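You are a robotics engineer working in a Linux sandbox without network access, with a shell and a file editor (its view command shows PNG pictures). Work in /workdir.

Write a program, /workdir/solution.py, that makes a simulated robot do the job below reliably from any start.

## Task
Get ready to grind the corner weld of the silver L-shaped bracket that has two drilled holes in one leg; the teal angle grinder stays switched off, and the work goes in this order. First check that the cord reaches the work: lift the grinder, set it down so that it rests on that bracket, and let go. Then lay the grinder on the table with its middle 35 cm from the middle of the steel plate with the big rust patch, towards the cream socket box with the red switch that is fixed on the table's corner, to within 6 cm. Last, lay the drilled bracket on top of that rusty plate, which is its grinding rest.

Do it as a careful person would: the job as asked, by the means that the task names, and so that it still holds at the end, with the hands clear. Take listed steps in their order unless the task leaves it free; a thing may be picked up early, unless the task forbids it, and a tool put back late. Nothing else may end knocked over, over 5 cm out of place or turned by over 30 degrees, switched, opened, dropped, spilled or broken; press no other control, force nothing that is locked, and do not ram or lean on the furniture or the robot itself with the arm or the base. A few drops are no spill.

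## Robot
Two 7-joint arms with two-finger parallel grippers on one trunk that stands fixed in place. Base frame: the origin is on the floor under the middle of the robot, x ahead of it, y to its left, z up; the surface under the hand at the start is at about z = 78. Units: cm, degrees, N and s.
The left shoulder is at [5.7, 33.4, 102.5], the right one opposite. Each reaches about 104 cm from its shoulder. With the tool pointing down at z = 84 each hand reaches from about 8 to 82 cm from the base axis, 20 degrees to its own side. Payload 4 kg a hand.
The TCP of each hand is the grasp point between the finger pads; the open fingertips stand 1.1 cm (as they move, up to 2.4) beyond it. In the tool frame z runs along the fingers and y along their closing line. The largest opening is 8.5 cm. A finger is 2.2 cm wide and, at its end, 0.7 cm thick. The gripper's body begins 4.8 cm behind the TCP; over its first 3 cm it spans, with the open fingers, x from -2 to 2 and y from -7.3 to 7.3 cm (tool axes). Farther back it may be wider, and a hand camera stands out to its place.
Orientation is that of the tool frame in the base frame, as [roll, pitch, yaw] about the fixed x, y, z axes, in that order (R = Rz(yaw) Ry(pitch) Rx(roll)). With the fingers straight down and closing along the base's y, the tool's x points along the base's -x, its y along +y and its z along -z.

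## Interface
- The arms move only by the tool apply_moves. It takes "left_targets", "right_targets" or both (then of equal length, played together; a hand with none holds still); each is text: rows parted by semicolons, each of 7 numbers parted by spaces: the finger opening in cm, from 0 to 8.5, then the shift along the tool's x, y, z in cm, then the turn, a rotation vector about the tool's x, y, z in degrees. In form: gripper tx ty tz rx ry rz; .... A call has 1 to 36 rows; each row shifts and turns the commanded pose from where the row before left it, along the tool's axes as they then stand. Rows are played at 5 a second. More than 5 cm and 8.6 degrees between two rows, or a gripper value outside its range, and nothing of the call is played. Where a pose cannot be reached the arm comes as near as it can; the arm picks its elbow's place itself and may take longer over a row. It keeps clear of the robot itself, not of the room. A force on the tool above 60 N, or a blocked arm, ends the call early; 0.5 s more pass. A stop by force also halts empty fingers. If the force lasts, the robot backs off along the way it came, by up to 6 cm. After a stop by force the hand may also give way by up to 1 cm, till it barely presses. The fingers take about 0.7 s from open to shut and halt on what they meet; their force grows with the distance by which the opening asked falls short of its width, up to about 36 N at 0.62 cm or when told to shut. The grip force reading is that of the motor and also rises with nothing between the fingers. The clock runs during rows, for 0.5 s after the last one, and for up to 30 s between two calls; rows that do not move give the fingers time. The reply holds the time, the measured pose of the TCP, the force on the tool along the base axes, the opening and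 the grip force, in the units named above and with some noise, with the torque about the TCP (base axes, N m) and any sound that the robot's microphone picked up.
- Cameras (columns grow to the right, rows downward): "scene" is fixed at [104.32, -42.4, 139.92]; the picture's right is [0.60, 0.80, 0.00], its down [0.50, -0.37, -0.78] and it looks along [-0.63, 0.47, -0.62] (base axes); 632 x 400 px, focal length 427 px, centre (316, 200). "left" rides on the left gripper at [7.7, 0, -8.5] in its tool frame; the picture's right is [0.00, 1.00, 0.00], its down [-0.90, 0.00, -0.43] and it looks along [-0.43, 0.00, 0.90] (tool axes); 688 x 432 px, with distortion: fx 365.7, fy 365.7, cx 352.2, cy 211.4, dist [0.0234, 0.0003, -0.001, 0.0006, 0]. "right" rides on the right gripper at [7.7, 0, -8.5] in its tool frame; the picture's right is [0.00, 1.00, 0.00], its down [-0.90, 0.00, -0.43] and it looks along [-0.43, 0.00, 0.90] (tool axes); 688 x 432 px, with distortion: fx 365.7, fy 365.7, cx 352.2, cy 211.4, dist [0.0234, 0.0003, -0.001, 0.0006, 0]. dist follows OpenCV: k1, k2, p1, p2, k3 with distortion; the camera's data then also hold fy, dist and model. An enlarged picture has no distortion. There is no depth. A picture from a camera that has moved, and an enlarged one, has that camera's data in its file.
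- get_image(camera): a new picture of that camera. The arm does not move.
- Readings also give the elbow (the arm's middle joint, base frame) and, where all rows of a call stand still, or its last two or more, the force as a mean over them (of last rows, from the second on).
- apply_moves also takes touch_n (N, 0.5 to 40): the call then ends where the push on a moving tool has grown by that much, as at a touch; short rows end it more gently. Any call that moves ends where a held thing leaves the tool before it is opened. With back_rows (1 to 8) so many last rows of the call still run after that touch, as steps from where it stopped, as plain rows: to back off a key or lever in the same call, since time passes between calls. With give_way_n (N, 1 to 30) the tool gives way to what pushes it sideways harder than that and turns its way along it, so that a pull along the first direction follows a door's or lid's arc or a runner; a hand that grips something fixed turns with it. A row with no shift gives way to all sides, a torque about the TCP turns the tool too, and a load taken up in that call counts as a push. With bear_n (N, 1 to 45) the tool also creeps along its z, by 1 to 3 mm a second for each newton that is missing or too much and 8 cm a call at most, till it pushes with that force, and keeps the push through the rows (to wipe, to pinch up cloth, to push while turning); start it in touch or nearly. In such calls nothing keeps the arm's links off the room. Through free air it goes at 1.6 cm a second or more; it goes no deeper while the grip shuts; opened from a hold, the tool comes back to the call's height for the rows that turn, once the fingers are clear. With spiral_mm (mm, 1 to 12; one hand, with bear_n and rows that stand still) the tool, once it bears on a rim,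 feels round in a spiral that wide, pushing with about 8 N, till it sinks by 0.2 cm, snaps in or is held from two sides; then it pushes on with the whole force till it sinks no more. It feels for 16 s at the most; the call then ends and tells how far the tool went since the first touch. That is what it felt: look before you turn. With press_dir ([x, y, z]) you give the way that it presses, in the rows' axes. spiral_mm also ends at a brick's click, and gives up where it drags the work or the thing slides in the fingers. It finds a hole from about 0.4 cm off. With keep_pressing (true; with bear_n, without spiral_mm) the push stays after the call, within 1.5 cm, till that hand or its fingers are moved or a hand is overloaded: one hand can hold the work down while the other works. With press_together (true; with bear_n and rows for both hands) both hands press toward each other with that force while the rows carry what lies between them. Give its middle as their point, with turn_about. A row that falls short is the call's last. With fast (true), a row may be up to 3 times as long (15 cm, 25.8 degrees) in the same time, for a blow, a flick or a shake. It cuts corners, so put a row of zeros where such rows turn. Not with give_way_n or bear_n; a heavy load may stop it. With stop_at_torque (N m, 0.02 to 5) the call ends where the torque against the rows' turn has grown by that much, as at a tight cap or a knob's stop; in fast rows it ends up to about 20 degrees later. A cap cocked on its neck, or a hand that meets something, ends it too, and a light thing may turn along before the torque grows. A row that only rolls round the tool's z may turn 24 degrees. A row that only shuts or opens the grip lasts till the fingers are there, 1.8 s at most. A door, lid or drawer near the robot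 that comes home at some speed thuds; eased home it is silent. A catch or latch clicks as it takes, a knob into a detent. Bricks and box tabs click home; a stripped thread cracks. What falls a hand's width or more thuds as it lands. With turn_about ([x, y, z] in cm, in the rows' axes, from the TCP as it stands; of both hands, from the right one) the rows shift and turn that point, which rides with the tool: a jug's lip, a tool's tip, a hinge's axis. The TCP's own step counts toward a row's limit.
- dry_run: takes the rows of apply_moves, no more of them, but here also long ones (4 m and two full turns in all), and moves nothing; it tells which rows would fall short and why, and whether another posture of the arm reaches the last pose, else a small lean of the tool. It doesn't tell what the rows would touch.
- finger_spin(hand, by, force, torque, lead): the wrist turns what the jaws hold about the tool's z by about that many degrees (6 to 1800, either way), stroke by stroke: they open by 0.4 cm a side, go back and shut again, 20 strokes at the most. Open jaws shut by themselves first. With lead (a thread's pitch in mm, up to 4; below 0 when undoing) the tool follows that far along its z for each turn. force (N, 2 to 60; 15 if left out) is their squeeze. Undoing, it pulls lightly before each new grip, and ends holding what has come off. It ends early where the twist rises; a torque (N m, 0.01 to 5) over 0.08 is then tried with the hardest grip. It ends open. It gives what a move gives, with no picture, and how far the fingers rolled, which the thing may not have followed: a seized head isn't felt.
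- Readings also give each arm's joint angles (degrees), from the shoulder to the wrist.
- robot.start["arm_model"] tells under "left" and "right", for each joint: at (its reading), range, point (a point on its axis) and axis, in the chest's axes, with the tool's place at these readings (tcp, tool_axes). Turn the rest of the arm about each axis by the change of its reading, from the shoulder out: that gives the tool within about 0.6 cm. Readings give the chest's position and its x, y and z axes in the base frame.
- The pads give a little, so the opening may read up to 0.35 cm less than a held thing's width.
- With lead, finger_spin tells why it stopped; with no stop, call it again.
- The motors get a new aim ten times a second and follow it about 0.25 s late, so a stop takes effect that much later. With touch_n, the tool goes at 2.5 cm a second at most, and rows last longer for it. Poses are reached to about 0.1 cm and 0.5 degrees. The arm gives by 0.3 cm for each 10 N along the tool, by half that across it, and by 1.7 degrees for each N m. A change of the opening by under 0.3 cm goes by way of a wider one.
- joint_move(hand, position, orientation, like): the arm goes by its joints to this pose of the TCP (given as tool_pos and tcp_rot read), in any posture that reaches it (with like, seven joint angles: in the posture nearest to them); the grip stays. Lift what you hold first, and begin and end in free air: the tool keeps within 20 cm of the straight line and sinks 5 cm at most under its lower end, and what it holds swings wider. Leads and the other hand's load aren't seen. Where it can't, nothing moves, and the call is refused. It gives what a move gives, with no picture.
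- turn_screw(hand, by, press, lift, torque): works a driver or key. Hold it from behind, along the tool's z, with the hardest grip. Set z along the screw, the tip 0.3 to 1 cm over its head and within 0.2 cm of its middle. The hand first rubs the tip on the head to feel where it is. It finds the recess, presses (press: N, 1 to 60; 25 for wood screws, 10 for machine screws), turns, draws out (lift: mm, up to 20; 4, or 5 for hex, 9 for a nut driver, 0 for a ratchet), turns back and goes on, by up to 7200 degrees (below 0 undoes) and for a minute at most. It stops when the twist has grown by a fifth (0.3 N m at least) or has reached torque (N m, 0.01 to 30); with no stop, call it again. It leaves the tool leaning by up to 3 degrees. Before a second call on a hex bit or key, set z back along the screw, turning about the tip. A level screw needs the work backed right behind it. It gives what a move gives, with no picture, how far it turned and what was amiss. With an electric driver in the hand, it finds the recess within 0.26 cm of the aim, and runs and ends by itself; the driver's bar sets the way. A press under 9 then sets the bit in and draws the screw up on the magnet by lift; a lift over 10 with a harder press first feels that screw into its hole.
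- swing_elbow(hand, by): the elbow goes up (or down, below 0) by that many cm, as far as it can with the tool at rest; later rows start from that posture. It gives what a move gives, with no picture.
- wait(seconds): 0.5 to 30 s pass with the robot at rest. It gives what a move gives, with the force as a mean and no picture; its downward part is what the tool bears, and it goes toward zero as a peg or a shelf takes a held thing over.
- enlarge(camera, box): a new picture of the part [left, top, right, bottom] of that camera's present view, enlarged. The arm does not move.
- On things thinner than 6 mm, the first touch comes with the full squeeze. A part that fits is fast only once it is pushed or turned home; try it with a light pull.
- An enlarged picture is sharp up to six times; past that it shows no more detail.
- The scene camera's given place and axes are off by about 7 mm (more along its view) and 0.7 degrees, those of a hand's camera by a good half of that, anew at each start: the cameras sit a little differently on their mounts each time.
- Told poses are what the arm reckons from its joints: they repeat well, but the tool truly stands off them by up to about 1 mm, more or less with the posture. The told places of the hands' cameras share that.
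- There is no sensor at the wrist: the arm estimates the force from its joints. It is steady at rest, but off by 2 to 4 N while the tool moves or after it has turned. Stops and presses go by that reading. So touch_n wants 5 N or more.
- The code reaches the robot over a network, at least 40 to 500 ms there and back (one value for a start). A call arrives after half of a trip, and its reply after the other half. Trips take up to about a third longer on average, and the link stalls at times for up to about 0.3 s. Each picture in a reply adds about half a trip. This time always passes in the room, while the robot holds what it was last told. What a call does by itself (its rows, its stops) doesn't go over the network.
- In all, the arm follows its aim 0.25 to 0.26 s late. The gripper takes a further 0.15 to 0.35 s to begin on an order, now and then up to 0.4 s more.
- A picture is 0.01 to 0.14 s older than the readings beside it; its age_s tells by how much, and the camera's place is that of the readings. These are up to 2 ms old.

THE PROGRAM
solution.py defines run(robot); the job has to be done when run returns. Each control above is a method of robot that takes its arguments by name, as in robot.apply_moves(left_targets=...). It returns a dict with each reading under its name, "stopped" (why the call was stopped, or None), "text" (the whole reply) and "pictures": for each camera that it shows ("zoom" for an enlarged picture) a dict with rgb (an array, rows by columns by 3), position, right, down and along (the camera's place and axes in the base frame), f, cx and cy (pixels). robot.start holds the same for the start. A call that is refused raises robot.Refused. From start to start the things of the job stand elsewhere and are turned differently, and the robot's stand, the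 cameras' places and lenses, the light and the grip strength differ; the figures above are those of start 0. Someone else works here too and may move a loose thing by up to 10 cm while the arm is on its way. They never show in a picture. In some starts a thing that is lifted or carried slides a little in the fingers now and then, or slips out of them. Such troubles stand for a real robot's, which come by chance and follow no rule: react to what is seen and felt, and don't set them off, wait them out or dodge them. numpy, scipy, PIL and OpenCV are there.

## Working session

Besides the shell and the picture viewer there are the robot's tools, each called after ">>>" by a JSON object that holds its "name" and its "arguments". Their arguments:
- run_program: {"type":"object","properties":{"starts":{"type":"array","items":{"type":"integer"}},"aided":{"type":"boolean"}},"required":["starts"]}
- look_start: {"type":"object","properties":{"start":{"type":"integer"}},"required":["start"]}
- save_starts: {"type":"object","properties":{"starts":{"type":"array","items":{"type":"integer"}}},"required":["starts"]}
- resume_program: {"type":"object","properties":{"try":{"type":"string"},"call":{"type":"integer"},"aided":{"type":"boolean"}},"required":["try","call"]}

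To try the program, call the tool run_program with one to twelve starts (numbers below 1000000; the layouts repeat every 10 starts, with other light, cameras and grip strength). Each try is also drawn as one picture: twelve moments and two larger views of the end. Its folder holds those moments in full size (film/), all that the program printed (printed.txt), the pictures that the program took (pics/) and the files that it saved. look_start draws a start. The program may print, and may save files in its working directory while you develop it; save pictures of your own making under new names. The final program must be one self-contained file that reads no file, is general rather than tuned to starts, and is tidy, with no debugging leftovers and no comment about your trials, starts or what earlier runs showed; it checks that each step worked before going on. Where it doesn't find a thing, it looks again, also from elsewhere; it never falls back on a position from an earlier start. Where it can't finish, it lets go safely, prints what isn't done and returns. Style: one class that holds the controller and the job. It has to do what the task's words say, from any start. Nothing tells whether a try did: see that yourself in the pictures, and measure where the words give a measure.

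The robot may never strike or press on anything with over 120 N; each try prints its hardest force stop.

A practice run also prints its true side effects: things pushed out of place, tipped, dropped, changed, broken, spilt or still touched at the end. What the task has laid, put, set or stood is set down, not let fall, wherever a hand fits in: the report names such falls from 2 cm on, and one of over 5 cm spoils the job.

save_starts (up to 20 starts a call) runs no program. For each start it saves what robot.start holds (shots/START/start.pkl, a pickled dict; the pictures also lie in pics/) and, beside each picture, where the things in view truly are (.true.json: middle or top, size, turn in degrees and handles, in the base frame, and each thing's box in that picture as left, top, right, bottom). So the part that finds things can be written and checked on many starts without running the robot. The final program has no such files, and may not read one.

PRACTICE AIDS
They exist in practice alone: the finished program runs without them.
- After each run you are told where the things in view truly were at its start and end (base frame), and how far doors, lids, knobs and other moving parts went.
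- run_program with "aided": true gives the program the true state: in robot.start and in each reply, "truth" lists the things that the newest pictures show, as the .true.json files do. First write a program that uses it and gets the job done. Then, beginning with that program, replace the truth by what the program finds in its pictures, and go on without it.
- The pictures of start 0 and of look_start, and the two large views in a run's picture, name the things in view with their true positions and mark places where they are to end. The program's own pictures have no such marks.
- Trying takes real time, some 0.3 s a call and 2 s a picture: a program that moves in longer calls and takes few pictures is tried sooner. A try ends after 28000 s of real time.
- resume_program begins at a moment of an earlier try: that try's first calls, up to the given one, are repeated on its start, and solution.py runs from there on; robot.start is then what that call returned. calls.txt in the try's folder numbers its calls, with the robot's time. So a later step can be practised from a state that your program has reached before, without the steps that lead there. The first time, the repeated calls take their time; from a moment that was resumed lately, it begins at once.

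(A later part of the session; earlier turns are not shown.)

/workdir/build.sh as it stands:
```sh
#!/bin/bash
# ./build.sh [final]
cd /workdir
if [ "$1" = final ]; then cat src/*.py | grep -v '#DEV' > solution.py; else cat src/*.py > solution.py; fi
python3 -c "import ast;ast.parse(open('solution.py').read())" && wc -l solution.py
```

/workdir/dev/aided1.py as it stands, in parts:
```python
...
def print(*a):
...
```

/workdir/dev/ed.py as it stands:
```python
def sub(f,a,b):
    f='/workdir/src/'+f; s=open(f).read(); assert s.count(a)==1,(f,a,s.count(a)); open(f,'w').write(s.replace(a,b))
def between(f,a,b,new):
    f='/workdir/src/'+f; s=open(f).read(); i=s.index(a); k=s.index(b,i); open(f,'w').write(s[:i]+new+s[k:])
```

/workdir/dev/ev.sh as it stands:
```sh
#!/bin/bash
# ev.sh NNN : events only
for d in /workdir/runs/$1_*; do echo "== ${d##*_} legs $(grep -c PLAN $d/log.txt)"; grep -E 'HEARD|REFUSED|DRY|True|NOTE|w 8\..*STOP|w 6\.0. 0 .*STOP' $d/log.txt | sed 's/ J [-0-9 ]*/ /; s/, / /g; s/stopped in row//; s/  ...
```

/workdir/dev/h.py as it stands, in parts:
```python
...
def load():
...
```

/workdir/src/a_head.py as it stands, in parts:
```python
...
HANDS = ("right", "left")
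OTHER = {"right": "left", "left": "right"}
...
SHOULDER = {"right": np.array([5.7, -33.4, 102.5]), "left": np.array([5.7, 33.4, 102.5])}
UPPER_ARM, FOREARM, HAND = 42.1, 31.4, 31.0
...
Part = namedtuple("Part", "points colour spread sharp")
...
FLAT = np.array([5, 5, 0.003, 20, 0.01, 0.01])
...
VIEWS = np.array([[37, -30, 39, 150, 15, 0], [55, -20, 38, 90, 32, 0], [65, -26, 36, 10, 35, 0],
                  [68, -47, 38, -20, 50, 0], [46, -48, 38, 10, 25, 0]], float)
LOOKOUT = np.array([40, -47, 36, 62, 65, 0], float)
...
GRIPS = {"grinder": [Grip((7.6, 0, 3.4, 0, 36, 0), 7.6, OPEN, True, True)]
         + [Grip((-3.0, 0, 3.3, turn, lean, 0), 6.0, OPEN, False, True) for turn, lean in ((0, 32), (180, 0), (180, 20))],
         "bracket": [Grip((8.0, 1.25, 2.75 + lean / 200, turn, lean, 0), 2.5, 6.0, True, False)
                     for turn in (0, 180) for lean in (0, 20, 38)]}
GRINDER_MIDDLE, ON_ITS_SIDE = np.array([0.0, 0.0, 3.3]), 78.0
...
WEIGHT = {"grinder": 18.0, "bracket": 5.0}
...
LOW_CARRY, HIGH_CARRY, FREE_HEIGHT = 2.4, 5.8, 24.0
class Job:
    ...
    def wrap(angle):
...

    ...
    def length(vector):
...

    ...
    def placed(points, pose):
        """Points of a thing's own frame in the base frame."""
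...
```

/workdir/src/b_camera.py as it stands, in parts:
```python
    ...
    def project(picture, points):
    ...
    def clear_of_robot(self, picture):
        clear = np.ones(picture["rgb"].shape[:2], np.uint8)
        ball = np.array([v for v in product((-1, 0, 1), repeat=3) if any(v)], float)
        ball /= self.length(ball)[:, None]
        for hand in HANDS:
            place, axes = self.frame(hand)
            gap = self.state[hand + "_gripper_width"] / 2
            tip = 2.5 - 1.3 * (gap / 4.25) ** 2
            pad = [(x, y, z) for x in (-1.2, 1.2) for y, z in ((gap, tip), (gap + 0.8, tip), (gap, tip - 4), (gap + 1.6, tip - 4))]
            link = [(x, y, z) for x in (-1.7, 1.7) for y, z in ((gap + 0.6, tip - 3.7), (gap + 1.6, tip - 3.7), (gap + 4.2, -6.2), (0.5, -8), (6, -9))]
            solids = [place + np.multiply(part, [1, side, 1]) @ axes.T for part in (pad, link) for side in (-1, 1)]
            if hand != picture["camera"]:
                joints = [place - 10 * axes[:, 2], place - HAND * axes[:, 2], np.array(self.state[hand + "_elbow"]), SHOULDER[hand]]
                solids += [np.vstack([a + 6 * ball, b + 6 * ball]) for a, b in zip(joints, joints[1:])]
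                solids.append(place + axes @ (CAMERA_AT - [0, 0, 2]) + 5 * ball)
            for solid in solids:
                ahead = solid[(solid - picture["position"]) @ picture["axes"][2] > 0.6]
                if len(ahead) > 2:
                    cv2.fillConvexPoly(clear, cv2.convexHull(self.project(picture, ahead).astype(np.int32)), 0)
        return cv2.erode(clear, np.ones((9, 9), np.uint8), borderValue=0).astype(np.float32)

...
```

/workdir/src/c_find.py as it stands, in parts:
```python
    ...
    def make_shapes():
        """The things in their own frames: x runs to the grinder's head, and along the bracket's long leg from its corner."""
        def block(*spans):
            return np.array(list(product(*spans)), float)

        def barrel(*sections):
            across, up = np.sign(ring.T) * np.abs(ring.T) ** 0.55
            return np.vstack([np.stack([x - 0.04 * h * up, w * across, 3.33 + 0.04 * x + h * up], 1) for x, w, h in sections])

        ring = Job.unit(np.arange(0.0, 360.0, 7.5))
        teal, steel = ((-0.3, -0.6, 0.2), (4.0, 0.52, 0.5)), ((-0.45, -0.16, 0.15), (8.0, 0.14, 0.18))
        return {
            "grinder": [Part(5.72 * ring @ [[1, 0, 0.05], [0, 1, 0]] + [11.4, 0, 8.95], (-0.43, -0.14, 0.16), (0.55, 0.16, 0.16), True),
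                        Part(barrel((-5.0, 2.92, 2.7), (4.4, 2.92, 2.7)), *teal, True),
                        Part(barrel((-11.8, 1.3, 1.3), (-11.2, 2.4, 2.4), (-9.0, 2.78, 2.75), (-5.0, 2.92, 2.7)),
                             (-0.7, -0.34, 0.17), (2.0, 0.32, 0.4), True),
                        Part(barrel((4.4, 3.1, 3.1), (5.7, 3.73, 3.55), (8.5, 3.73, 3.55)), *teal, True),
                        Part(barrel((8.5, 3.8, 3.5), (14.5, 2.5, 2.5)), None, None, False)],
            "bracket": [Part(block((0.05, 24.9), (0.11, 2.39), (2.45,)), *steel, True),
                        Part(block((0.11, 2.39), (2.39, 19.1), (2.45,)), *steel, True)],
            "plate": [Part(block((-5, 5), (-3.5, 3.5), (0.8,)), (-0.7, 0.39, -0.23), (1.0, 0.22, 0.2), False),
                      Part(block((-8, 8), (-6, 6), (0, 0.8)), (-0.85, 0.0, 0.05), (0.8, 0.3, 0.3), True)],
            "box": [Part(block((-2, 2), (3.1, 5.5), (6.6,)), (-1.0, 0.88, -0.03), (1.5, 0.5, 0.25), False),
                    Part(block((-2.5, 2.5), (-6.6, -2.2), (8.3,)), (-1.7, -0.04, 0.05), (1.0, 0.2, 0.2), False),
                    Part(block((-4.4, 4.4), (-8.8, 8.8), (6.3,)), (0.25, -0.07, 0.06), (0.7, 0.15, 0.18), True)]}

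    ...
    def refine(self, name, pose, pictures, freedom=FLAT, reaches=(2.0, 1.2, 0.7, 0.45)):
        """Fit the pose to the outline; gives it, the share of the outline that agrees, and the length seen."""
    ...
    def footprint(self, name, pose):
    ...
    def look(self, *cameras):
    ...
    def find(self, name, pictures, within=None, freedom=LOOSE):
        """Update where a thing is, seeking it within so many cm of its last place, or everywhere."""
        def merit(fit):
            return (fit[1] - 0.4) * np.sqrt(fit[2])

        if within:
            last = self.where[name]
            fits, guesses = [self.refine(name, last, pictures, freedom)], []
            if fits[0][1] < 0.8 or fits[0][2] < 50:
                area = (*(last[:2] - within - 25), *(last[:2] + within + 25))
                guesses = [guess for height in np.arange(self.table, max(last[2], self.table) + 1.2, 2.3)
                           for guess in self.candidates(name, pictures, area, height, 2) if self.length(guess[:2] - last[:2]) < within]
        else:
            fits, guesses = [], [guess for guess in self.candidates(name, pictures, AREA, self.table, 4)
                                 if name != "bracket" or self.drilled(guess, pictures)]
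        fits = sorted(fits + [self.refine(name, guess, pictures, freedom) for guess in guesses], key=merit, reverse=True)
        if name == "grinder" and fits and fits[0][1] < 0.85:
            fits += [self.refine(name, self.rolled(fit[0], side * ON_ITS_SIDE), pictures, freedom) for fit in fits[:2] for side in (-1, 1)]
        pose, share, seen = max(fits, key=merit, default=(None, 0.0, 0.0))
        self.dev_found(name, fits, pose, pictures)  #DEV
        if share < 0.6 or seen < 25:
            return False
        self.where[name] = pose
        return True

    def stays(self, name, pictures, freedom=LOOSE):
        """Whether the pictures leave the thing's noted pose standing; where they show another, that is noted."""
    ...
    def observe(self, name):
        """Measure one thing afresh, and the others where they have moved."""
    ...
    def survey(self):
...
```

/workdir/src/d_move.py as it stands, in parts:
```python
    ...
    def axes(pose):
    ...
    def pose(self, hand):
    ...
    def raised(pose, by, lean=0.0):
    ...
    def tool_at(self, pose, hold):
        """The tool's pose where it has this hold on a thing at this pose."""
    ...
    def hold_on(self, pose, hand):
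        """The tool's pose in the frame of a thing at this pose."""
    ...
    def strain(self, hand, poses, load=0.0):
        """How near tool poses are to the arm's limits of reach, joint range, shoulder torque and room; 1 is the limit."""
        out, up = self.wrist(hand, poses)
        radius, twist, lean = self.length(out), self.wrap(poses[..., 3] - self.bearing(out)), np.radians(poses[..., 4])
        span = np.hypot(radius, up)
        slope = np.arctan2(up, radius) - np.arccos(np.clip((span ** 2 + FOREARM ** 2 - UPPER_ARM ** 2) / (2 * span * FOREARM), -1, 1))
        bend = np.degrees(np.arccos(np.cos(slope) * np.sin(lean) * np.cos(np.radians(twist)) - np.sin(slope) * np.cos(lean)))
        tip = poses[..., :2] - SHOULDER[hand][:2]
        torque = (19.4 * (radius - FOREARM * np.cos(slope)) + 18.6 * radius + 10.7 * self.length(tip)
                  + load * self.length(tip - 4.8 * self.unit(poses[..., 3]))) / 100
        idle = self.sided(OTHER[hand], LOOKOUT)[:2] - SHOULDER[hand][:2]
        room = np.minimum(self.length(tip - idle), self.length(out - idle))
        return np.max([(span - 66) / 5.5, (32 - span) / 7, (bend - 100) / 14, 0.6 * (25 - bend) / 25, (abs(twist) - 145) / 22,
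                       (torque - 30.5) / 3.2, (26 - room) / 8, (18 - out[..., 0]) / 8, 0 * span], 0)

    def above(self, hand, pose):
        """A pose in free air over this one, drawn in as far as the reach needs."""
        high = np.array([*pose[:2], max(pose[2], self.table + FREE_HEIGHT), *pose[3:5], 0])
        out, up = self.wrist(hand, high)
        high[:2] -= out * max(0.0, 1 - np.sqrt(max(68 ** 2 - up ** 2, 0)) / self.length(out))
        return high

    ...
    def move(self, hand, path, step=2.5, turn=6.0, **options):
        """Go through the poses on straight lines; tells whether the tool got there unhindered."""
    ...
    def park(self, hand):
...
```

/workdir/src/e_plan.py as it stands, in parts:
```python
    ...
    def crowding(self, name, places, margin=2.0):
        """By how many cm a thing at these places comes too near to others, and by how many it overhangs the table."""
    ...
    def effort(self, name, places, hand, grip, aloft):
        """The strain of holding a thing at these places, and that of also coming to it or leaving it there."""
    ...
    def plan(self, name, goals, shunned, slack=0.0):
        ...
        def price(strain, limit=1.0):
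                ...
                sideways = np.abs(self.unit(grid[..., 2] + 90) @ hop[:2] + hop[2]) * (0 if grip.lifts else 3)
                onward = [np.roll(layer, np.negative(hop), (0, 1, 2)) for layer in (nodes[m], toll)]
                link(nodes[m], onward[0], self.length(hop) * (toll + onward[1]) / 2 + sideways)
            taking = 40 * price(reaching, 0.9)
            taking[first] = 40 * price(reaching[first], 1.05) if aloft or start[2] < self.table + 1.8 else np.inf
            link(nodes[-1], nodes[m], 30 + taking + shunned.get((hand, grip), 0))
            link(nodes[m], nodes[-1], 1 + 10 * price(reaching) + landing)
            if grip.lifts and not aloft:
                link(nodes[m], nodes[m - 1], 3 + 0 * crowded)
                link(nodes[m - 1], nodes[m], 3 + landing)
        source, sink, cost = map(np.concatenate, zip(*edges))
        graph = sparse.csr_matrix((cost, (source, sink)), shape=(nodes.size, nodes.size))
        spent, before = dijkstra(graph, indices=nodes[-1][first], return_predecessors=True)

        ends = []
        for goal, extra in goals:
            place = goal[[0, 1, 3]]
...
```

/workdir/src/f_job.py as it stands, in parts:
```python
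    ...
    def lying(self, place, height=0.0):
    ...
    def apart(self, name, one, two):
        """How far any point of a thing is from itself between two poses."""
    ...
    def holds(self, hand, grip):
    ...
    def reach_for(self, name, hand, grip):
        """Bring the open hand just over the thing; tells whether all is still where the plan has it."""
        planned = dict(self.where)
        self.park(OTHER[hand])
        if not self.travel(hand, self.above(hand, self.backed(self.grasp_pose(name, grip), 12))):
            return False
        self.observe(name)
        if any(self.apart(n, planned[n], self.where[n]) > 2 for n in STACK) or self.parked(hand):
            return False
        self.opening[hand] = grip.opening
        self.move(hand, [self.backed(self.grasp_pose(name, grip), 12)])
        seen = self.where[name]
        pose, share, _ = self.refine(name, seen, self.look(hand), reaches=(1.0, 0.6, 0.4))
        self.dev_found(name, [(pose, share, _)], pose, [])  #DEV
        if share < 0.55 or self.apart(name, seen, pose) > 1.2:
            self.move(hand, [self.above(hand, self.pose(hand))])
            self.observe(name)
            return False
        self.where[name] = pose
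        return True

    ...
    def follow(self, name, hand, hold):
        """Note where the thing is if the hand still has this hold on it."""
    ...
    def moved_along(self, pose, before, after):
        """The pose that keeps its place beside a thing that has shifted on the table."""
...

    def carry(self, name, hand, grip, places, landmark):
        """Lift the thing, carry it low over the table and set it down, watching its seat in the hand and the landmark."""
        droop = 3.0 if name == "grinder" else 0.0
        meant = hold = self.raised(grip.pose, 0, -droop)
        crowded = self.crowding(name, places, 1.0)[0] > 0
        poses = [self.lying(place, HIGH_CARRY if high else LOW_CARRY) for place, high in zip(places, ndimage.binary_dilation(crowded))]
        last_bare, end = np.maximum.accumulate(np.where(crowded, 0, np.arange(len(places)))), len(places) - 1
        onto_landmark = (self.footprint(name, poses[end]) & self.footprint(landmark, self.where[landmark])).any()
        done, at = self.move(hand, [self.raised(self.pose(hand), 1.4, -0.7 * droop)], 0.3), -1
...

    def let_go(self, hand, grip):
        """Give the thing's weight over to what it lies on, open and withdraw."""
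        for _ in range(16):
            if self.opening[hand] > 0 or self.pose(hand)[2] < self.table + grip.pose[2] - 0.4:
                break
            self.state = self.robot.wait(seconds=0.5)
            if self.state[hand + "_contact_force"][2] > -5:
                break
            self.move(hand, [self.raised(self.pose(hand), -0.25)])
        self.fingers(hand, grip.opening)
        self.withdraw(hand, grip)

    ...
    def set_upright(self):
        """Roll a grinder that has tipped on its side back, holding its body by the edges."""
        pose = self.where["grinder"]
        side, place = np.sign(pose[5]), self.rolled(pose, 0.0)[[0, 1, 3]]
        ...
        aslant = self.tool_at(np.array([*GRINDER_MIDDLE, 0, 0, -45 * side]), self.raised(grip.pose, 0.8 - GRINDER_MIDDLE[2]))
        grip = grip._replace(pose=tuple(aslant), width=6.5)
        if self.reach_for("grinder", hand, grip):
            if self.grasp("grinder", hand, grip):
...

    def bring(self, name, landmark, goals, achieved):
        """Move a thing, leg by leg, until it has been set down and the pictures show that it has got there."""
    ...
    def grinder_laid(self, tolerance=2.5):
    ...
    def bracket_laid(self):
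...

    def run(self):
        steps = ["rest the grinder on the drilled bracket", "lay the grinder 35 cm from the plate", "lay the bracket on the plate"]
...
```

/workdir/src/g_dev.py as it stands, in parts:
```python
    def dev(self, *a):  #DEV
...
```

```bash
cd /workdir; PYTHONPATH=dev python3 - <<'E'
from ed import *
between('f_job.py','    def carry(self','    def let_go(self','''    def hover(self, name, hand, grip, places, landmark):
        """Lift the thing and take it low over the table to the last place, watching its seat in the hand and the landmark.

        Where either has changed too much, it ends over bare table instead and says so.
        """
        droop = 3.0 if name == "grinder" else 0.0
        meant = hold = self.raised(grip.pose, 0, -droop)
        crowded, end = self.crowding(name, places, 1.0)[0] > 0, len(places) - 1
        heights = np.where(ndimage.binary_dilation(crowded), HIGH_CARRY, LOW_CARRY)
        poses = [self.lying(place, height) for place, height in zip(places, heights)]
        last_bare = np.maximum.accumulate(np.where(crowded, 0, np.arange(len(places))))
        onto_landmark = (self.footprint(name, poses[end]) & self.footprint(landmark, self.where[landmark])).any()
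        done, at = self.move(hand, [self.raised(self.pose(hand), 1.4, -0.7 * droop)], 0.3), -1
        for stop in sorted({0, last_bare[end], end}):
            path = [self.tool_at(pose, hold) for pose in poses[at + 1:stop + 1]]
            done, at = done and self.move(hand, path, 1.5 if stop else 0.5, 4.0) and self.holds(hand, grip), stop
            self.follow(name, hand, hold)
            if not done:
                return False
            pictures = self.look(OTHER[hand], "scene") if name == "grinder" else self.look()
            noted = dict(self.where)
            if not self.stays(name, pictures):
                hold, slid = self.hold_on(self.where[name], hand), self.apart(name, noted[name], self.where[name])
                firm = self.length(hold[:3] - meant[:3]) < 1.6 and np.abs(self.wrap(hold[3:] - meant[3:])).max() < 10
                done = 0 < slid < 6 and (firm or stop == end and onto_landmark)
            if not self.stays(landmark, pictures, FLAT):
                if onto_landmark:
                    poses[end] = self.moved_along(poses[end], noted[landmark], self.where[landmark])
                done = done and 0 < self.apart(landmark, noted[landmark], self.where[landmark]) < 5
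            self.dev('hold', hold - meant, '' if done else 'NOTE abort')  #DEV
            if not done:
                break
        if done:
            done = self.move(hand, [self.raised(self.tool_at(poses[end], hold), 0, droop)], 0.5, 2.0)
        elif last_bare[at] < at:
            self.move(hand, [self.tool_at(pose, hold) for pose in poses[last_bare[at]:at][::-1]], 1.5, 4.0)
        self.follow(name, hand, hold)
        return done

    def carry(self, name, hand, grip, places, landmark):
        """Carry the thing along the places; whatever happens, it is then lowered till it touches."""
        try:
            done = self.hover(name, hand, grip, places, landmark)
        finally:
            here, hold = self.pose(hand), self.hold_on(self.where[name], hand)
            if self.state[hand + "_gripper_width"] > 0.7 * grip.width:
                lowest = self.raised(here, self.table + grip.pose[2] - 0.8 - here[2])
                self.move(hand, [lowest], 0.25, touch_n=5 + 0.7 * WEIGHT[name])
                self.follow(name, hand, hold)
        return done and self.holds(hand, grip)

''')
sub('c_find.py','''        if within:
            last = self.where[name]
''','''        if name == "plate":
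            freedom = FLAT
        if within:
            last = self.where[name]
''')
sub('f_job.py','''        pose, share, _ = self.refine(name, seen, self.look(hand), reaches=(1.0, 0.6, 0.4))
''','''        pose, share, _ = self.refine(name, seen, self.look(hand), FLAT, (1.0, 0.6, 0.4))
''')
E
./build.sh final; awk 'length>124{print FILENAME": "FNR": "$0}' src/[a-f]*.py | grep -v '#DEV' | sed 's/^src\/\(.\)[a-z_]*.py: /\1/'; python3 - <<'E'
import pickle
print({(tuple(d['chest position']),) for d in (pickle.load(open(f'/workdir/shots/{s}/start.pkl','rb')) for s in range(20))}.__len__(), [round(pickle.load(open(f'/workdir/shots/{s}/start.pkl','rb'))['chest position'][2],1) for s in range(20)])
E
```

```text
984 solution.py
a34: # Tool poses of the right hand, z above the table; the left hand's are their mirror images. An idle hand watches from LOOKOUT.
b52:             pad = [(x, y, z) for x in (-1.2, 1.2) for y, z in ((gap, tip), (gap + 0.8, tip), (gap, tip - 4), (gap + 1.6, tip - 4))]
b53:             link = [(x, y, z) for x in (-1.7, 1.7) for y, z in ((gap + 0.6, tip - 3.7), (gap + 1.6, tip - 3.7), (gap + 4.2, -6.2), (0.5, -8), (6, -9))]
b56:                 joints = [place - 10 * axes[:, 2], place - HAND * axes[:, 2], np.array(self.state[hand + "_elbow"]), SHOULDER[hand]]
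c5:         """The things in their own frames: x runs to the grinder's head, and along the bracket's long leg from its corner."""
c11:             return np.vstack([np.stack([x - 0.04 * h * up, w * across, 3.33 + 0.04 * x + h * up], 1) for x, w, h in sections])
c16:             "grinder": [Part(5.72 * ring @ [[1, 0, 0.05], [0, 1, 0]] + [11.4, 0, 8.95], (-0.43, -0.14, 0.16), (0.55, 0.16, 0.16), True),
c56:                 score += cv2.filter2D(likeness, -1, inside / inside.sum() - around / max(around.sum(), 1), borderType=cv2.BORDER_CONSTANT)
c104:             yield picture, points, outward, pixels + offset[:, None] * stride, 0.002 * picture["lens"][0, 0] + 0.45, np.clip(top / 0.2, 0, 1)
c117:                 return np.concatenate([((self.project(picture, self.placed(points, guess)) - pixels) * outward).sum(1) / blur
c182:         return [self.develop(camera, self.robot.get_image(camera=camera)["pictures"][camera]) for camera in cameras or self.mount]
c209:                            for guess in self.candidates(name, pictures, area, height, 2) if self.length(guess[:2] - last[:2]) < within]
c215:             fits += [self.refine(name, self.rolled(fit[0], side * ON_ITS_SIDE), pictures, freedom) for fit in fits[:2] for side in (-1, 1)]
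d46:         slope = np.arctan2(up, radius) - np.arccos(np.clip((span ** 2 + FOREARM ** 2 - UPPER_ARM ** 2) / (2 * span * FOREARM), -1, 1))
d47:         bend = np.degrees(np.arccos(np.cos(slope) * np.sin(lean) * np.cos(np.radians(twist)) - np.sin(slope) * np.cos(lean)))
d53:         return np.max([(span - 66) / 5.5, (32 - span) / 7, (bend - 100) / 14, 0.6 * (25 - bend) / 25, (abs(twist) - 145) / 22,
d110:                     self.state = self.robot.joint_move(hand=hand, position=station[:3].tolist(), orientation=orientation.tolist(), like=like)
e76:             cells = tuple((((place - corner) // pitch).astype(int) + list(product((0, 1), repeat=3))).T % np.c_[list(grid.shape[:3])])
e80:                     ends.append((spent[node] + extra + 40 * price(self.effort(name, place, hand, grip, aloft)[1]), node, place))
f140:         """Step back from the disc, whose rim can hook on the open gripper, and rise while feeling that nothing comes along."""
f156:         hand, grip = min(product(HANDS, GRIPS["grinder"][1:]), key=lambda way: self.effort("grinder", place, *way, False)[1])
f157:         aslant = self.tool_at(np.array([*GRINDER_MIDDLE, 0, 0, -45 * side]), self.raised(grip.pose, 0.8 - GRINDER_MIDDLE[2]))
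f235:         return [(pose, extra + 5 * (clutter & self.footprint("bracket", pose)).sum()) for pose, extra in zip(poses, (0, 15, 0, 15))]
f241:         steps = ["rest the grinder on the drilled bracket", "lay the grinder 35 cm from the plate", "lay the bracket on the plate"]
16 [102.5, 102.5, 102.5, 102.5, 102.5, 102.5, 102.5, 102.5, 102.5, 102.5, 102.5, 102.5, 102.5, 102.5, 102.5, 102.5, 102.5, 102.5, 102.5, 102.5]
```

```bash
cd /workdir && cp -r src /tmp/src_before && PYTHONPATH=dev python3 - <<'E'
from ed import *
sub('a_head.py',"mirror images. An idle hand watches from LOOKOUT.","mirror images.\n# The table is surveyed from VIEWS, and an idle hand watches from LOOKOUT.")
between('b_camera.py','            pad = [','                solids += [np.vstack','''            pad = ((gap, tip), (gap + 0.8, tip), (gap, tip - 4), (gap + 1.6, tip - 4))
            link = ((gap + 0.6, tip - 3.7), (gap + 1.6, tip - 3.7), (gap + 4.2, -6.2), (0.5, -8), (6, -9))
            solids = [place + np.array([(x, side * y, z) for x in (-half, half) for y, z in section]) @ axes.T
                      for section, half in ((pad, 1.2), (link, 1.7)) for side in (-1, 1)]
            if hand != picture["camera"]:
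                elbow = np.array(self.state[hand + "_elbow"])
                joints = [place - 10 * axes[:, 2], place - HAND * axes[:, 2], elbow, SHOULDER[hand]]
''')
f='c_find.py'
sub(f,'''own frames: x runs to the grinder's head, and along the bracket's long leg from its corner."""''','''own frames: x runs to the grinder's head, and from the bracket's corner along its long leg."""''')
sub(f,'"""The things in their own frames','"""The things in their frames')
sub(f,'''0.04 * x + h * up], 1) for x, w, h in sections])''','''0.04 * x + h * up], 1)
                              for x, w, h in sections])''')
sub(f,'''        teal, steel =''','''        disc = 5.72 * ring @ [[1, 0, 0.05], [0, 1, 0]] + [11.4, 0, 8.95]
        teal, steel =''')
sub(f,'''Part(5.72 * ring @ [[1, 0, 0.05], [0, 1, 0]] + [11.4, 0, 8.95], (''','Part(disc, (')
sub(f,'''                score += cv2.filter2D(likeness, -1, inside / inside.sum() - around / max(around.sum(), 1), borderType''','''                kernel = inside / inside.sum() - around / max(around.sum(), 1)
                score += cv2.filter2D(likeness, -1, kernel, borderType''')
sub(f,'''            yield picture, points, outward, pixels + offset[:, None] * stride, 0.002 * picture["lens"][0, 0] + 0.45, np.clip(top / 0.2, 0, 1)
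''','''            blur, trust = 0.002 * picture["lens"][0, 0] + 0.45, np.clip(top / 0.2, 0, 1)
            yield picture, points, outward, pixels + offset[:, None] * stride, blur, trust
''')
sub(f,'''np.concatenate([((self.project(picture, self.placed(points, guess)) - pixels) * outward).sum(1) / blur
                                       for picture, points, outward, pixels, blur, _ in found])''','''np.hstack([((self.project(picture, self.placed(points, guess)) - pixels) * outward).sum(1) / blur
                                  for picture, points, outward, pixels, blur, _ in found])''')
sub(f,'''["pictures"][camera]) for camera in cameras or self.mount]''','''["pictures"][camera])
                for camera in cameras or self.mount]''')
sub(f,'''height, 2) if self.length(guess[:2] - last[:2]) < within]''','''height, 2)
                           if self.length(guess[:2] - last[:2]) < within]''')
sub(f,'''pictures, freedom) for fit in fits[:2] for side in (-1, 1)]''','''pictures, freedom)
                     for fit in fits[:2] for side in (-1, 1)]''')
f='d_move.py'
between(f,'        slope = np.arctan2','        tip = poses','''        opposite = np.clip((span ** 2 + FOREARM ** 2 - UPPER_ARM ** 2) / (2 * span * FOREARM), -1, 1)
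        slope = np.arctan2(up, radius) - np.arccos(opposite)
        straightness = np.cos(slope) * np.sin(lean) * np.cos(np.radians(twist)) - np.sin(slope) * np.cos(lean)
        bend = np.degrees(np.arccos(straightness))
''')
between(f,'        return np.max([(span - 66)','    def above','''        reach = [(span - 66) / 5.5, (32 - span) / 7]
        joints = [(bend - 100) / 14, 0.6 * (25 - bend) / 25, (abs(twist) - 145) / 22]
        clearance = [(26 - room) / 8, (18 - out[..., 0]) / 8]
        return np.max([*reach, *joints, (torque - 30.5) / 3.2, *clearance], 0, initial=0.0)

''')
sub(f,'''self.robot.joint_move(hand=hand, position=station[:3].tolist(), orientation=orientation.tolist(), like=like)''','''self.robot.joint_move(hand=hand, position=station[:3].tolist(),
                                                       orientation=orientation.tolist(), like=like)''')
f='e_plan.py'
sub(f,'''            cells = tuple((((place - corner) // pitch).astype(int) + list(product((0, 1), repeat=3))).T % np.c_[list(grid.shape[:3])])
''','''            around = ((place - corner) // pitch).astype(int) + list(product((0, 1), repeat=3))
            cells = tuple((around % grid.shape[:3]).T)
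''')
sub(f,'''                    ends.append((spent[node] + extra + 40 * price(self.effort(name, place, hand, grip, aloft)[1]), node, place))
''','''                    _, leaving = self.effort(name, place, hand, grip, aloft)
                    ends.append((spent[node] + extra + 40 * price(leaving), node, place))
''')
sub(f,'3 + 0 * crowded','np.full_like(landing, 3)')
f='f_job.py'
sub(f,'"""Step back from the disc, whose rim can hook on the open gripper, and rise while feeling that nothing comes along."""','"""Step back, as the disc\'s rim can hook on the open gripper, and rise while feeling that nothing comes along."""')
between(f,'        hand, grip = min(product','        grip = grip._replace','''        ways = product(HANDS, GRIPS["grinder"][1:])
        hand, grip = min(ways, key=lambda way: self.effort("grinder", place, *way, False)[1])
        from_middle = self.raised(grip.pose, 0.8 - GRINDER_MIDDLE[2])
        aslant = self.tool_at(np.array([*GRINDER_MIDDLE, 0, 0, -45 * side]), from_middle)
''')
sub(f,'''.sum()) for pose, extra in zip(poses, (0, 15, 0, 15))]''','''.sum())
                for pose, extra in zip(poses, (0, 15, 0, 15))]''')
s=open('/workdir/src/'+f).read()
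open('/workdir/src/'+f,'w').write(s[:s.index('    def run(self)')]+'''    def lay_out(self):
        """Lay the grinder aside, then the bracket on the plate, and again if either is no longer right afterwards."""
        for _ in range(4):
            self.bring("grinder", "plate", self.at_spot, self.grinder_laid)
            self.bring("bracket", "plate", self.on_plate, lambda: self.bracket_laid() or not self.grinder_laid(4.0))
            for hand in HANDS:
                self.park(hand)
            self.observe("bracket")
            if self.grinder_laid(4.0) and self.bracket_laid():
                return
        raise RuntimeError("things did not stay where they were laid")

    def run(self):
        cord_checked = False
        try:
            self.survey()
            self.bring("grinder", "bracket", self.across_bracket, self.grinder_rests)
            self.state = self.robot.wait(seconds=2.0)
            cord_checked = True
            self.lay_out()
        except Exception as trouble:
            steps = {"rest the grinder on the drilled bracket": cord_checked,
                     "lay the grinder 35 cm from the plate": cord_checked and self.grinder_laid(4.0),
                     "lay the bracket on the plate": cord_checked and self.bracket_laid()}
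            undone = "; ".join(step for step, done in steps.items() if not done)
            print("Stopped: %s. Not done: %s." % (trouble, undone or "the last check"))
        else:
            print("The job is done.")
''')
E
./build.sh final; python3 -m pyflakes solution.py 2>&1 | head; awk 'length>124' solution.py | wc -l; tail -8 solution.py; python3 dev/tplan.py 4; ./build.sh
```

```text
1010 solution.py
python3.13: No module named pyflakes
0
            undone = "; ".join(step for step, done in steps.items() if not done)
            print("Stopped: %s. Not done: %s." % (trouble, undone or "the last check"))
        else:
            print("The job is done.")


def run(robot):
    Job(robot).run()
201 g[  62.  -39. -165.] b[ 2. -5.] 137/2 ; 94/2 ; 39/1
203 g[  56.  -17. -128.] b[4. 9.] 83/1 ; 103/2 ; 42/1
206 g[ 43. -38. 113.] b[ 4. -3.] 80/1 ; 90/1 ; 38/1
208 g[ 34. -40. 108.] b[7. 4.] 90/2 ; 102/2 ; 42/1
1059 solution.py
```

>>> {"name": "run_program", "arguments": {"starts": [500,501,502,503,504,505,506,507,508,509]}}

```text
start 500: the program ran to its end; ended at 325 s after 136 calls; force stops 0; side effects: none; picture: runs/029_start500/film.png
truly, at the start (base frame, cm): angle grinder middle [66.9, -15.7, 81.3], turned -82.0 degrees; drilled steel bracket middle [33.5, 10.0, 79.3], turned -83.0 degrees; work table top [60.0, 5.0, 78.0], turned -90.0 degrees; rusty base plate middle [57.3, 18.1, 78.4], turned -90.0 degrees; coarse grinding disc middle [68.5, -27.0, 86.3], turned -82.0 degrees; grinder switch middle [63.9, -18.3, 81.0], slid to -0.0 (shut 0.0, open 1.0); weld spatter middle [38.0, 35.9, 78.1], turned -130.0 degrees; steel bracket middle [50.7, 39.1, 79.3], turned -83.0 degrees; fine grinding disc middle [50.0, -55.0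, 78.9], turned -90.0 degrees; weld spatter middle [36.1, 48.5, 78.1], turned -170.0 degrees
truly, at the end (base frame, cm): angle grinder middle [72.0, -13.7, 81.3], turned -25.0 degrees; drilled steel bracket middle [60.3, 14.6, 80.0], turned 1.0 degrees; work table top [60.0, 5.0, 78.0], turned -90.0 degrees; rusty base plate middle [57.3, 18.1, 78.4], turned -90.0 degrees; steel bracket middle [50.7, 39.1, 79.3], turned -83.0 degrees; fine grinding disc middle [50.0, -55.0, 78.9], turned -90.0 degrees; weld spatter middle [38.0, 35.9, 78.1], turned -130.0 degrees; steel bracket middle [52.0, 63.9, 79.3], turned -70.0 degrees
truly, parts that move: grinder switch slides from 0 (shut) to 10 (open) mm: -0 at the start, -0 to -0 on the way, -0 at the end
The job is done.

start 501: the program ran to its end; ended at 378 s after 198 calls; force stops 0; side effects: none; picture: runs/029_start501/film.png
truly, at the start (base frame, cm): angle grinder middle [79.5, -20.0, 81.3], turned 177.0 degrees; drilled steel bracket middle [33.5, 15.0, 79.3], turned -83.0 degrees; work table top [60.0, 10.0, 78.0], turned -90.0 degrees; rusty base plate middle [57.1, 17.4, 78.4], turned -90.0 degrees; fine grinding disc middle [50.0, -50.0, 78.9], turned -90.0 degrees; weld spatter middle [38.0, 40.9, 78.1], turned -130.0 degrees; steel bracket middle [50.7, 44.1, 79.3], turned -83.0 degrees; fibre sanding disc middle [71.2, -53.5, 78.1], turned -90.0 degrees; fibre sanding disc middle [73.2, -48.2, 78.2], turned -60.0 degrees; fibre sanding disc middle [74.0, -49.1, 78.4], turned -20.0 degrees
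truly, at the end (base frame, cm): angle grinder middle [73.3, -13.4, 81.3], turned 50.0 degrees; drilled steel bracket middle [60.1, 13.9, 80.0], turned 1.0 degrees; work table top [60.0, 10.0, 78.0], turned -90.0 degrees; rusty base plate middle [57.1, 17.4, 78.4], turned -90.0 degrees; steel bracket middle [50.7, 44.1, 79.3], turned -83.0 degrees; fine grinding disc middle [50.0, -50.0, 78.9], turned -90.0 degrees; weld spatter middle [38.0, 40.9, 78.1], turned -130.0 degrees; steel bracket middle [52.0, 68.9, 79.3], turned -70.0 degrees
truly, parts that move: grinder switch slides from 0 (shut) to 10 (open) mm: -0 at the start, -0 to -0 on the way, -0 at the end; socket switch turns from -10 (shut) to 10 (open) degrees: 10 at the start, 10 to 10 on the way, 10 at the end; spindle lock button slides from 0 (shut) to 4 (open) mm: -0 at the start, -0 to -0 on the way, -0 at the end
The job is done.

start 502: the program ran to its end; ended at 392 s after 197 calls; force stops 0; side effects: none; picture: runs/029_start502/film.png
truly, at the start (base frame, cm): angle grinder middle [64.1, -23.1, 81.3], turned 141.0 degrees; drilled steel bracket middle [43.5, 10.0, 79.3], turned -83.0 degrees; work table top [70.0, 5.0, 78.0], turned -90.0 degrees; rusty base plate middle [75.3, 7.2, 78.4], turned -90.0 degrees; coarse grinding disc middle [55.3, -15.9, 86.3], turned 141.0 degrees; grinder switch middle [64.5, -19.1, 81.0], slid to -0.0 (shut 0.0, open 1.0); weld spatter middle [47.9, 35.9, 78.1], turned -130.0 degrees; steel bracket middle [60.7, 39.1, 79.3], turned -83.0 degrees; weld spatter middle [46.1, 48.5, 78.1], turned -170.0 degrees; fine grinding disc middle [60.0, -55.0, 78.9], turned -90.0 degrees
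truly, at the end (base frame, cm): angle grinder middle [89.5, -24.5, 81.3], turned 20.0 degrees; drilled steel bracket middle [78.3, 3.7, 80.0], turned 0.0 degrees; work table top [70.0, 5.0, 78.0], turned -90.0 degrees; rusty base plate middle [75.3, 7.2, 78.4], turned -90.0 degrees; steel bracket middle [60.7, 39.1, 79.3], turned -83.0 degrees; weld spatter middle [47.9, 35.9, 78.1], turned -130.0 degrees; fine grinding disc middle [60.0, -55.0, 78.9], turned -90.0 degrees; steel bracket middle [61.9, 63.9, 79.3], turned -70.0 degrees
truly, parts that move: grinder switch slides from 0 (shut) to 10 (open) mm: -0 at the start, -0 to -0 on the way, -0 at the end
The job is done.

start 503: the program ran to its end; ended at 753 s after 514 calls; force stops 0; side effects: none; picture: runs/029_start503/film.png
truly, at the start (base frame, cm): angle grinder middle [70.2, -28.1, 81.3], turned 57.0 degrees; drilled steel bracket middle [38.5, 10.0, 79.3], turned -83.0 degrees; work table top [65.0, 5.0, 78.0], turned -90.0 degrees; rusty base plate middle [62.1, 14.6, 78.4], turned -90.0 degrees; fine grinding disc middle [55.0, -55.0, 78.9], turned -90.0 degrees; weld spatter middle [43.0, 35.9, 78.1], turned -130.0 degrees; steel bracket middle [55.7, 39.1, 79.3], turned -83.0 degrees; weld spatter middle [41.1, 48.5, 78.1], turned -170.0 degrees; fibre sanding disc middle [76.2, -58.5, 78.1], turned -90.0 degrees
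truly, at the end (base frame, cm): angle grinder middle [44.5, 13.3, 83.9], turned -24.0 degrees; drilled steel bracket middle [38.3, 9.9, 79.3], turned -83.0 degrees; work table top [65.0, 5.0, 78.0], turned -90.0 degrees; rusty base plate middle [62.1, 14.6, 78.4], turned -90.0 degrees; coarse grinding disc middle [54.9, 8.6, 88.9], turned -24.0 degrees; grinder switch middle [45.2, 9.3, 83.5], slid to -0.0 (shut 0.0, open 1.0); steel bracket middle [55.7, 39.1, 79.3], turned -83.0 degrees; weld spatter middle [43.0, 35.9, 78.1], turned -130.0 degrees
truly, parts that move: grinder switch slides from 0 (shut) to 10 (open) mm: -0 at the start, -0 to -0 on the way, -0 at the end; spindle lock button slides from 0 (shut) to 4 (open) mm: -0 at the start, -0 to -0 on the way, -0 at the end
Stopped: the grinder did not get to its place. Not done: lay the grinder 35 cm from the plate; lay the bracket on the plate.

start 504: the program ran to its end; ended at 400 s after 210 calls; force stops 0; side effects: none; picture: runs/029_start504/film.png
truly, at the start (base frame, cm): angle grinder middle [65.0, -21.6, 81.3], turned 70.0 degrees; drilled steel bracket middle [43.5, 10.0, 79.3], turned -83.0 degrees; work table top [70.0, 5.0, 78.0], turned -90.0 degrees; rusty base plate middle [64.6, 12.7, 78.4], turned -90.0 degrees; weld spatter middle [48.0, 35.9, 78.1], turned -130.0 degrees; steel bracket middle [60.7, 39.1, 79.3], turned -83.0 degrees; weld spatter middle [46.1, 48.5, 78.1], turned -170.0 degrees; coarse grinding disc middle [68.9, -10.8, 86.3], turned 70.0 degrees; grinder switch middle [68.9, -20.6, 81.0], slid to -0.0 (shut 0.0, open 1.0); spindle lock button middle [67.9, -11.0, 78.8], slid to -0.0 (shut 0.0, open 0.4)
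truly, at the end (base frame, cm): angle grinder middle [81.9, -17.9, 81.3], turned 0.0 degrees; drilled steel bracket middle [67.5, 9.6, 80.0], turned 1.0 degrees; work table top [70.0, 5.0, 78.0], turned -90.0 degrees; rusty base plate middle [64.6, 12.7, 78.4], turned -90.0 degrees; steel bracket middle [60.7, 39.1, 79.3], turned -83.0 degrees; weld spatter middle [48.0, 35.9, 78.1], turned -130.0 degrees; fine grinding disc middle [60.0, -55.0, 78.9], turned -90.0 degrees; steel bracket middle [62.0, 63.9, 79.3], turned -70.0 degrees
truly, parts that move: grinder switch slides from 0 (shut) to 10 (open) mm: -0 at the start, -0 to -0 on the way, -0 at the end; spindle lock button slides from 0 (shut) to 4 (open) mm: -0 at the start, -0 to -0 on the way, -0 at the end
The job is done.

start 505: the program ran to its end; ended at 431 s after 215 calls; force stops 0; side effects: none; picture: runs/029_start505/film.png
truly, at the start (base frame, cm): angle grinder middle [65.4, -34.8, 81.3], turned 9.0 degrees; drilled steel bracket middle [38.5, 10.0, 79.3], turned -83.0 degrees; work table top [65.0, 5.0, 78.0], turned -90.0 degrees; rusty base plate middle [68.0, 13.0, 78.4], turned -90.0 degrees; grinder switch middle [68.1, -37.8, 81.0], slid to -0.0 (shut 0.0, open 1.0); coarse grinding disc middle [76.7, -33.1, 86.3], turned 9.0 degrees; weld spatter middle [43.0, 35.9, 78.1], turned -130.0 degrees; steel bracket middle [55.7, 39.1, 79.3], turned -83.0 degrees; fine grinding disc middle [55.0, -55.0, 78.9], turned -90.0 degrees
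truly, at the end (base frame, cm): angle grinder middle [82.3, -18.9, 81.3], turned 0.0 degrees; drilled steel bracket middle [70.8, 9.5, 80.0], turned 0.0 degrees; work table top [65.0, 5.0, 78.0], turned -90.0 degrees; rusty base plate middle [68.0, 13.0, 78.4], turned -90.0 degrees; steel bracket middle [55.7, 39.1, 79.3], turned -83.0 degrees; weld spatter middle [43.0, 35.9, 78.1], turned -130.0 degrees; fine grinding disc middle [55.0, -55.0, 78.9], turned -90.0 degrees; steel bracket middle [57.0, 63.9, 79.3], turned -70.0 degrees
truly, parts that move: grinder switch slides from 0 (shut) to 10 (open) mm: -0 at the start, -0 to -0 on the way, -0 at the end
The job is done.

start 506: the program ran to its end; ended at 413 s after 212 calls; force stops 0; side effects: none; picture: runs/029_start506/film.png
truly, at the start (base frame, cm): angle grinder middle [37.8, -45.8, 81.3], turned 91.0 degrees; drilled steel bracket middle [33.5, 10.0, 79.3], turned -83.0 degrees; work table top [60.0, 5.0, 78.0], turned -90.0 degrees; rusty base plate middle [64.8, 3.4, 78.4], turned -90.0 degrees; coarse grinding disc middle [37.6, -34.5, 86.3], turned 91.0 degrees; grinder switch middle [41.1, -43.6, 81.0], slid to -0.0 (shut 0.0, open 1.0); fine grinding disc middle [50.0, -55.0, 78.9], turned -90.0 degrees; fibre sanding disc middle [73.2, -53.2, 78.2], turned -60.0 degrees; fibre sanding disc middle [74.0, -54.1, 78.4], turned -20.0 degrees; fibre sanding disc middle [71.2, -58.5, 78.1], turned -90.0 degrees; small bolt middle [83.5, -45.0, 78.4], turned -90.0 degrees; steel bracket middle [50.7, 39.1, 79.3], turned -83.0 degrees; small bolt middle [87.5, -45.0, 78.4], turned -90.0 degrees
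truly, at the end (base frame, cm): angle grinder middle [79.1, -28.2, 81.3], turned -24.0 degrees; drilled steel bracket middle [67.8, -0.1, 80.0], turned 0.0 degrees; work table top [60.0, 5.0, 78.0], turned -90.0 degrees; rusty base plate middle [64.8, 3.4, 78.4], turned -90.0 degrees; steel bracket middle [50.7, 39.1, 79.3], turned -83.0 degrees; fine grinding disc middle [50.0, -55.0, 78.9], turned -90.0 degrees; weld spatter middle [38.0, 35.9, 78.1], turned -130.0 degrees; steel bracket middle [52.0, 63.9, 79.3], turned -70.0 degrees
truly, parts that move: grinder switch slides from 0 (shut) to 10 (open) mm: -0 at the start, -0 to -0 on the way, -0 at the end
The job is done.

start 507: the program ran to its end; ended at 413 s after 210 calls; force stops 0; side effects: none; picture: runs/029_start507/film.png
truly, at the start (base frame, cm): angle grinder middle [64.9, -21.4, 81.3], turned 82.0 degrees; drilled steel bracket middle [38.5, 10.0, 79.3], turned -83.0 degrees; work table top [65.0, 5.0, 78.0], turned -90.0 degrees; rusty base plate middle [67.3, 9.8, 78.4], turned -90.0 degrees; coarse grinding disc middle [66.4, -10.1, 86.3], turned 82.0 degrees; grinder switch middle [68.5, -19.6, 81.0], slid to -0.0 (shut 0.0, open 1.0); spindle lock button middle [65.4, -10.4, 78.8], slid to -0.0 (shut 0.0, open 0.4); weld spatter middle [43.0, 35.9, 78.1], turned -130.0 degrees; steel bracket middle [55.7, 39.1, 79.3], turned -83.0 degrees; fine grinding disc middle [55.0, -55.0, 78.9], turned -90.0 degrees
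truly, at the end (base frame, cm): angle grinder middle [82.2, -21.8, 81.3], turned 0.0 degrees; drilled steel bracket middle [70.2, 6.5, 80.0], turned 0.0 degrees; work table top [65.0, 5.0, 78.0], turned -90.0 degrees; rusty base plate middle [67.3, 9.8, 78.4], turned -90.0 degrees; steel bracket middle [55.7, 39.1, 79.3], turned -83.0 degrees; weld spatter middle [43.0, 35.9, 78.1], turned -130.0 degrees; fine grinding disc middle [55.0, -55.0, 78.9], turned -90.0 degrees; steel bracket middle [57.0, 63.9, 79.3], turned -70.0 degrees
truly, parts that move: grinder switch slides from 0 (shut) to 10 (open) mm: -0 at the start, -0 to -0 on the way, -0 at the end; spindle lock button slides from 0 (shut) to 4 (open) mm: -0 at the start, -0 to -0 on the way, -0 at the end
The job is done.

start 508: the program ran to its end; ended at 404 s after 198 calls; force stops 0; side effects: none; picture: runs/029_start508/film.png
truly, at the start (base frame, cm): angle grinder middle [28.7, -29.3, 81.3], turned 84.0 degrees; drilled steel bracket middle [33.5, 15.0, 79.3], turned -83.0 degrees; work table top [60.0, 10.0, 78.0], turned -90.0 degrees; rusty base plate middle [57.5, 8.8, 78.4], turned -90.0 degrees; coarse grinding disc middle [30.0, -17.9, 86.3], turned 84.0 degrees; steel bracket middle [50.7, 44.1, 79.3], turned -83.0 degrees; fine grinding disc middle [50.0, -50.0, 78.9], turned -90.0 degrees; fibre sanding disc middle [73.2, -48.2, 78.2], turned -60.0 degrees; fibre sanding disc middle [74.0, -49.1, 78.4], turned -20.0 degrees; small bolt middle [83.5, -40.0, 78.4], turned -90.0 degrees; fibre sanding disc middle [71.2, -53.5, 78.1], turned -90.0 degrees
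truly, at the end (base frame, cm): angle grinder middle [74.8, -21.0, 81.3], turned 46.0 degrees; drilled steel bracket middle [60.5, 5.1, 80.0], turned 0.0 degrees; work table top [60.0, 10.0, 78.0], turned -90.0 degrees; rusty base plate middle [57.5, 8.8, 78.4], turned -90.0 degrees; steel bracket middle [50.7, 44.1, 79.3], turned -83.0 degrees; fine grinding disc middle [50.0, -50.0, 78.9], turned -90.0 degrees; weld spatter middle [38.0, 40.9, 78.1], turned -130.0 degrees; steel bracket middle [52.0, 68.9, 79.3], turned -70.0 degrees
truly, parts that move: grinder switch slides from 0 (shut) to 10 (open) mm: -0 at the start, -0 to -0 on the way, -0 at the end; socket switch turns from -10 (shut) to 10 (open) degrees: 10 at the start, 10 to 10 on the way, 10 at the end; spindle lock button slides from 0 (shut) to 4 (open) mm: -0 at the start, -0 to -0 on the way, -0 at the end
The job is done.

start 509: the program ran to its end; ended at 372 s after 191 calls; force stops 0; side effects: none; picture: runs/029_start509/film.png
truly, at the start (base frame, cm): angle grinder middle [65.0, -33.1, 81.3], turned -156.0 degrees; drilled steel bracket middle [43.5, 10.0, 79.3], turned -83.0 degrees; work table top [70.0, 5.0, 78.0], turned -90.0 degrees; rusty base plate middle [68.8, 5.3, 78.4], turned -90.0 degrees; coarse grinding disc middle [54.6, -37.8, 86.3], turned -156.0 degrees; grinder switch middle [61.6, -31.0, 81.0], slid to -0.0 (shut 0.0, open 1.0); weld spatter middle [48.0, 35.9, 78.1], turned -130.0 degrees; steel bracket middle [60.7, 39.1, 79.3], turned -83.0 degrees; fine grinding disc middle [60.0, -55.0, 78.9], turned -90.0 degrees
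truly, at the end (base frame, cm): angle grinder middle [85.6, -25.4, 81.3], turned 9.0 degrees; drilled steel bracket middle [71.8, 1.6, 80.0], turned 0.0 degrees; work table top [70.0, 5.0, 78.0], turned -90.0 degrees; rusty base plate middle [68.8, 5.3, 78.4], turned -90.0 degrees; steel bracket middle [60.7, 39.1, 79.3], turned -83.0 degrees; weld spatter middle [48.0, 35.9, 78.1], turned -130.0 degrees; fine grinding disc middle [60.0, -55.0, 78.9], turned -90.0 degrees; steel bracket middle [62.0, 63.9, 79.3], turned -70.0 degrees
truly, parts that move: grinder switch slides from 0 (shut) to 10 (open) mm: -0 at the start, -0 to -0 on the way, -0 at the end
The job is done.
```

```bash
cd /workdir; dev/ev.sh 029
```

```text
== start500 legs 3
#73 192.5 a l 45.42 8.81 84.6 -37.2 -36.3 F 0 0 -1 w 8.52 0 STOP  23
NOTE changed grinder [0.2 0.14 -0.48 -1.37 1.92 1.5]
== start501 legs 5
== start502 legs 5
NOTE leg failed
NOTE changed bracket [0.01 -0.18 -0.55 0.59 4.33 -1.79]
== start503 legs 4
NOTE leg failed
NOTE changed grinder [-0.64 -3.51 -2.05 359.31 -2.76 -75.51]
hold [-0.95 -4.12 1.22 2.83 -0.02 75.52] NOTE abort
NOTE leg failed
== start504 legs 5
NOTE changed grinder [1.48 -0.77 -4.58 362.09 -5.79 0.69]
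hold [-0.87 -0.14 3.95 -2.16 -5.73 -0.91] NOTE abort
NOTE changed bracket [0.65 -11.37 -0.08 -2.16 -0.2 -2.28]
NOTE leg failed
== start505 legs 5
== start506 legs 5
#42 113.3 a r 46.17 -9.01 83.85 31.4 -33.7 F 1 -2 -17 w 7.59 23 HEARD click click click click
#162 341.2 a r 85.63 -31.64 81.23 -30.5 -36.1 F 1 0 0 w 8.5 0 STOP  2
== start507 legs 5
== start508 legs 5
#80 199.7 a l 37.11 23.79 83.81 124.9 -34.5 F 1 1 0 w 8.51 0 STOP  2
== start509 legs 5
#96 203.6 a l 55.21 10.57 84.54 -28.6 -36.0 F -2 3 0 w 8.52 0 STOP  23
```

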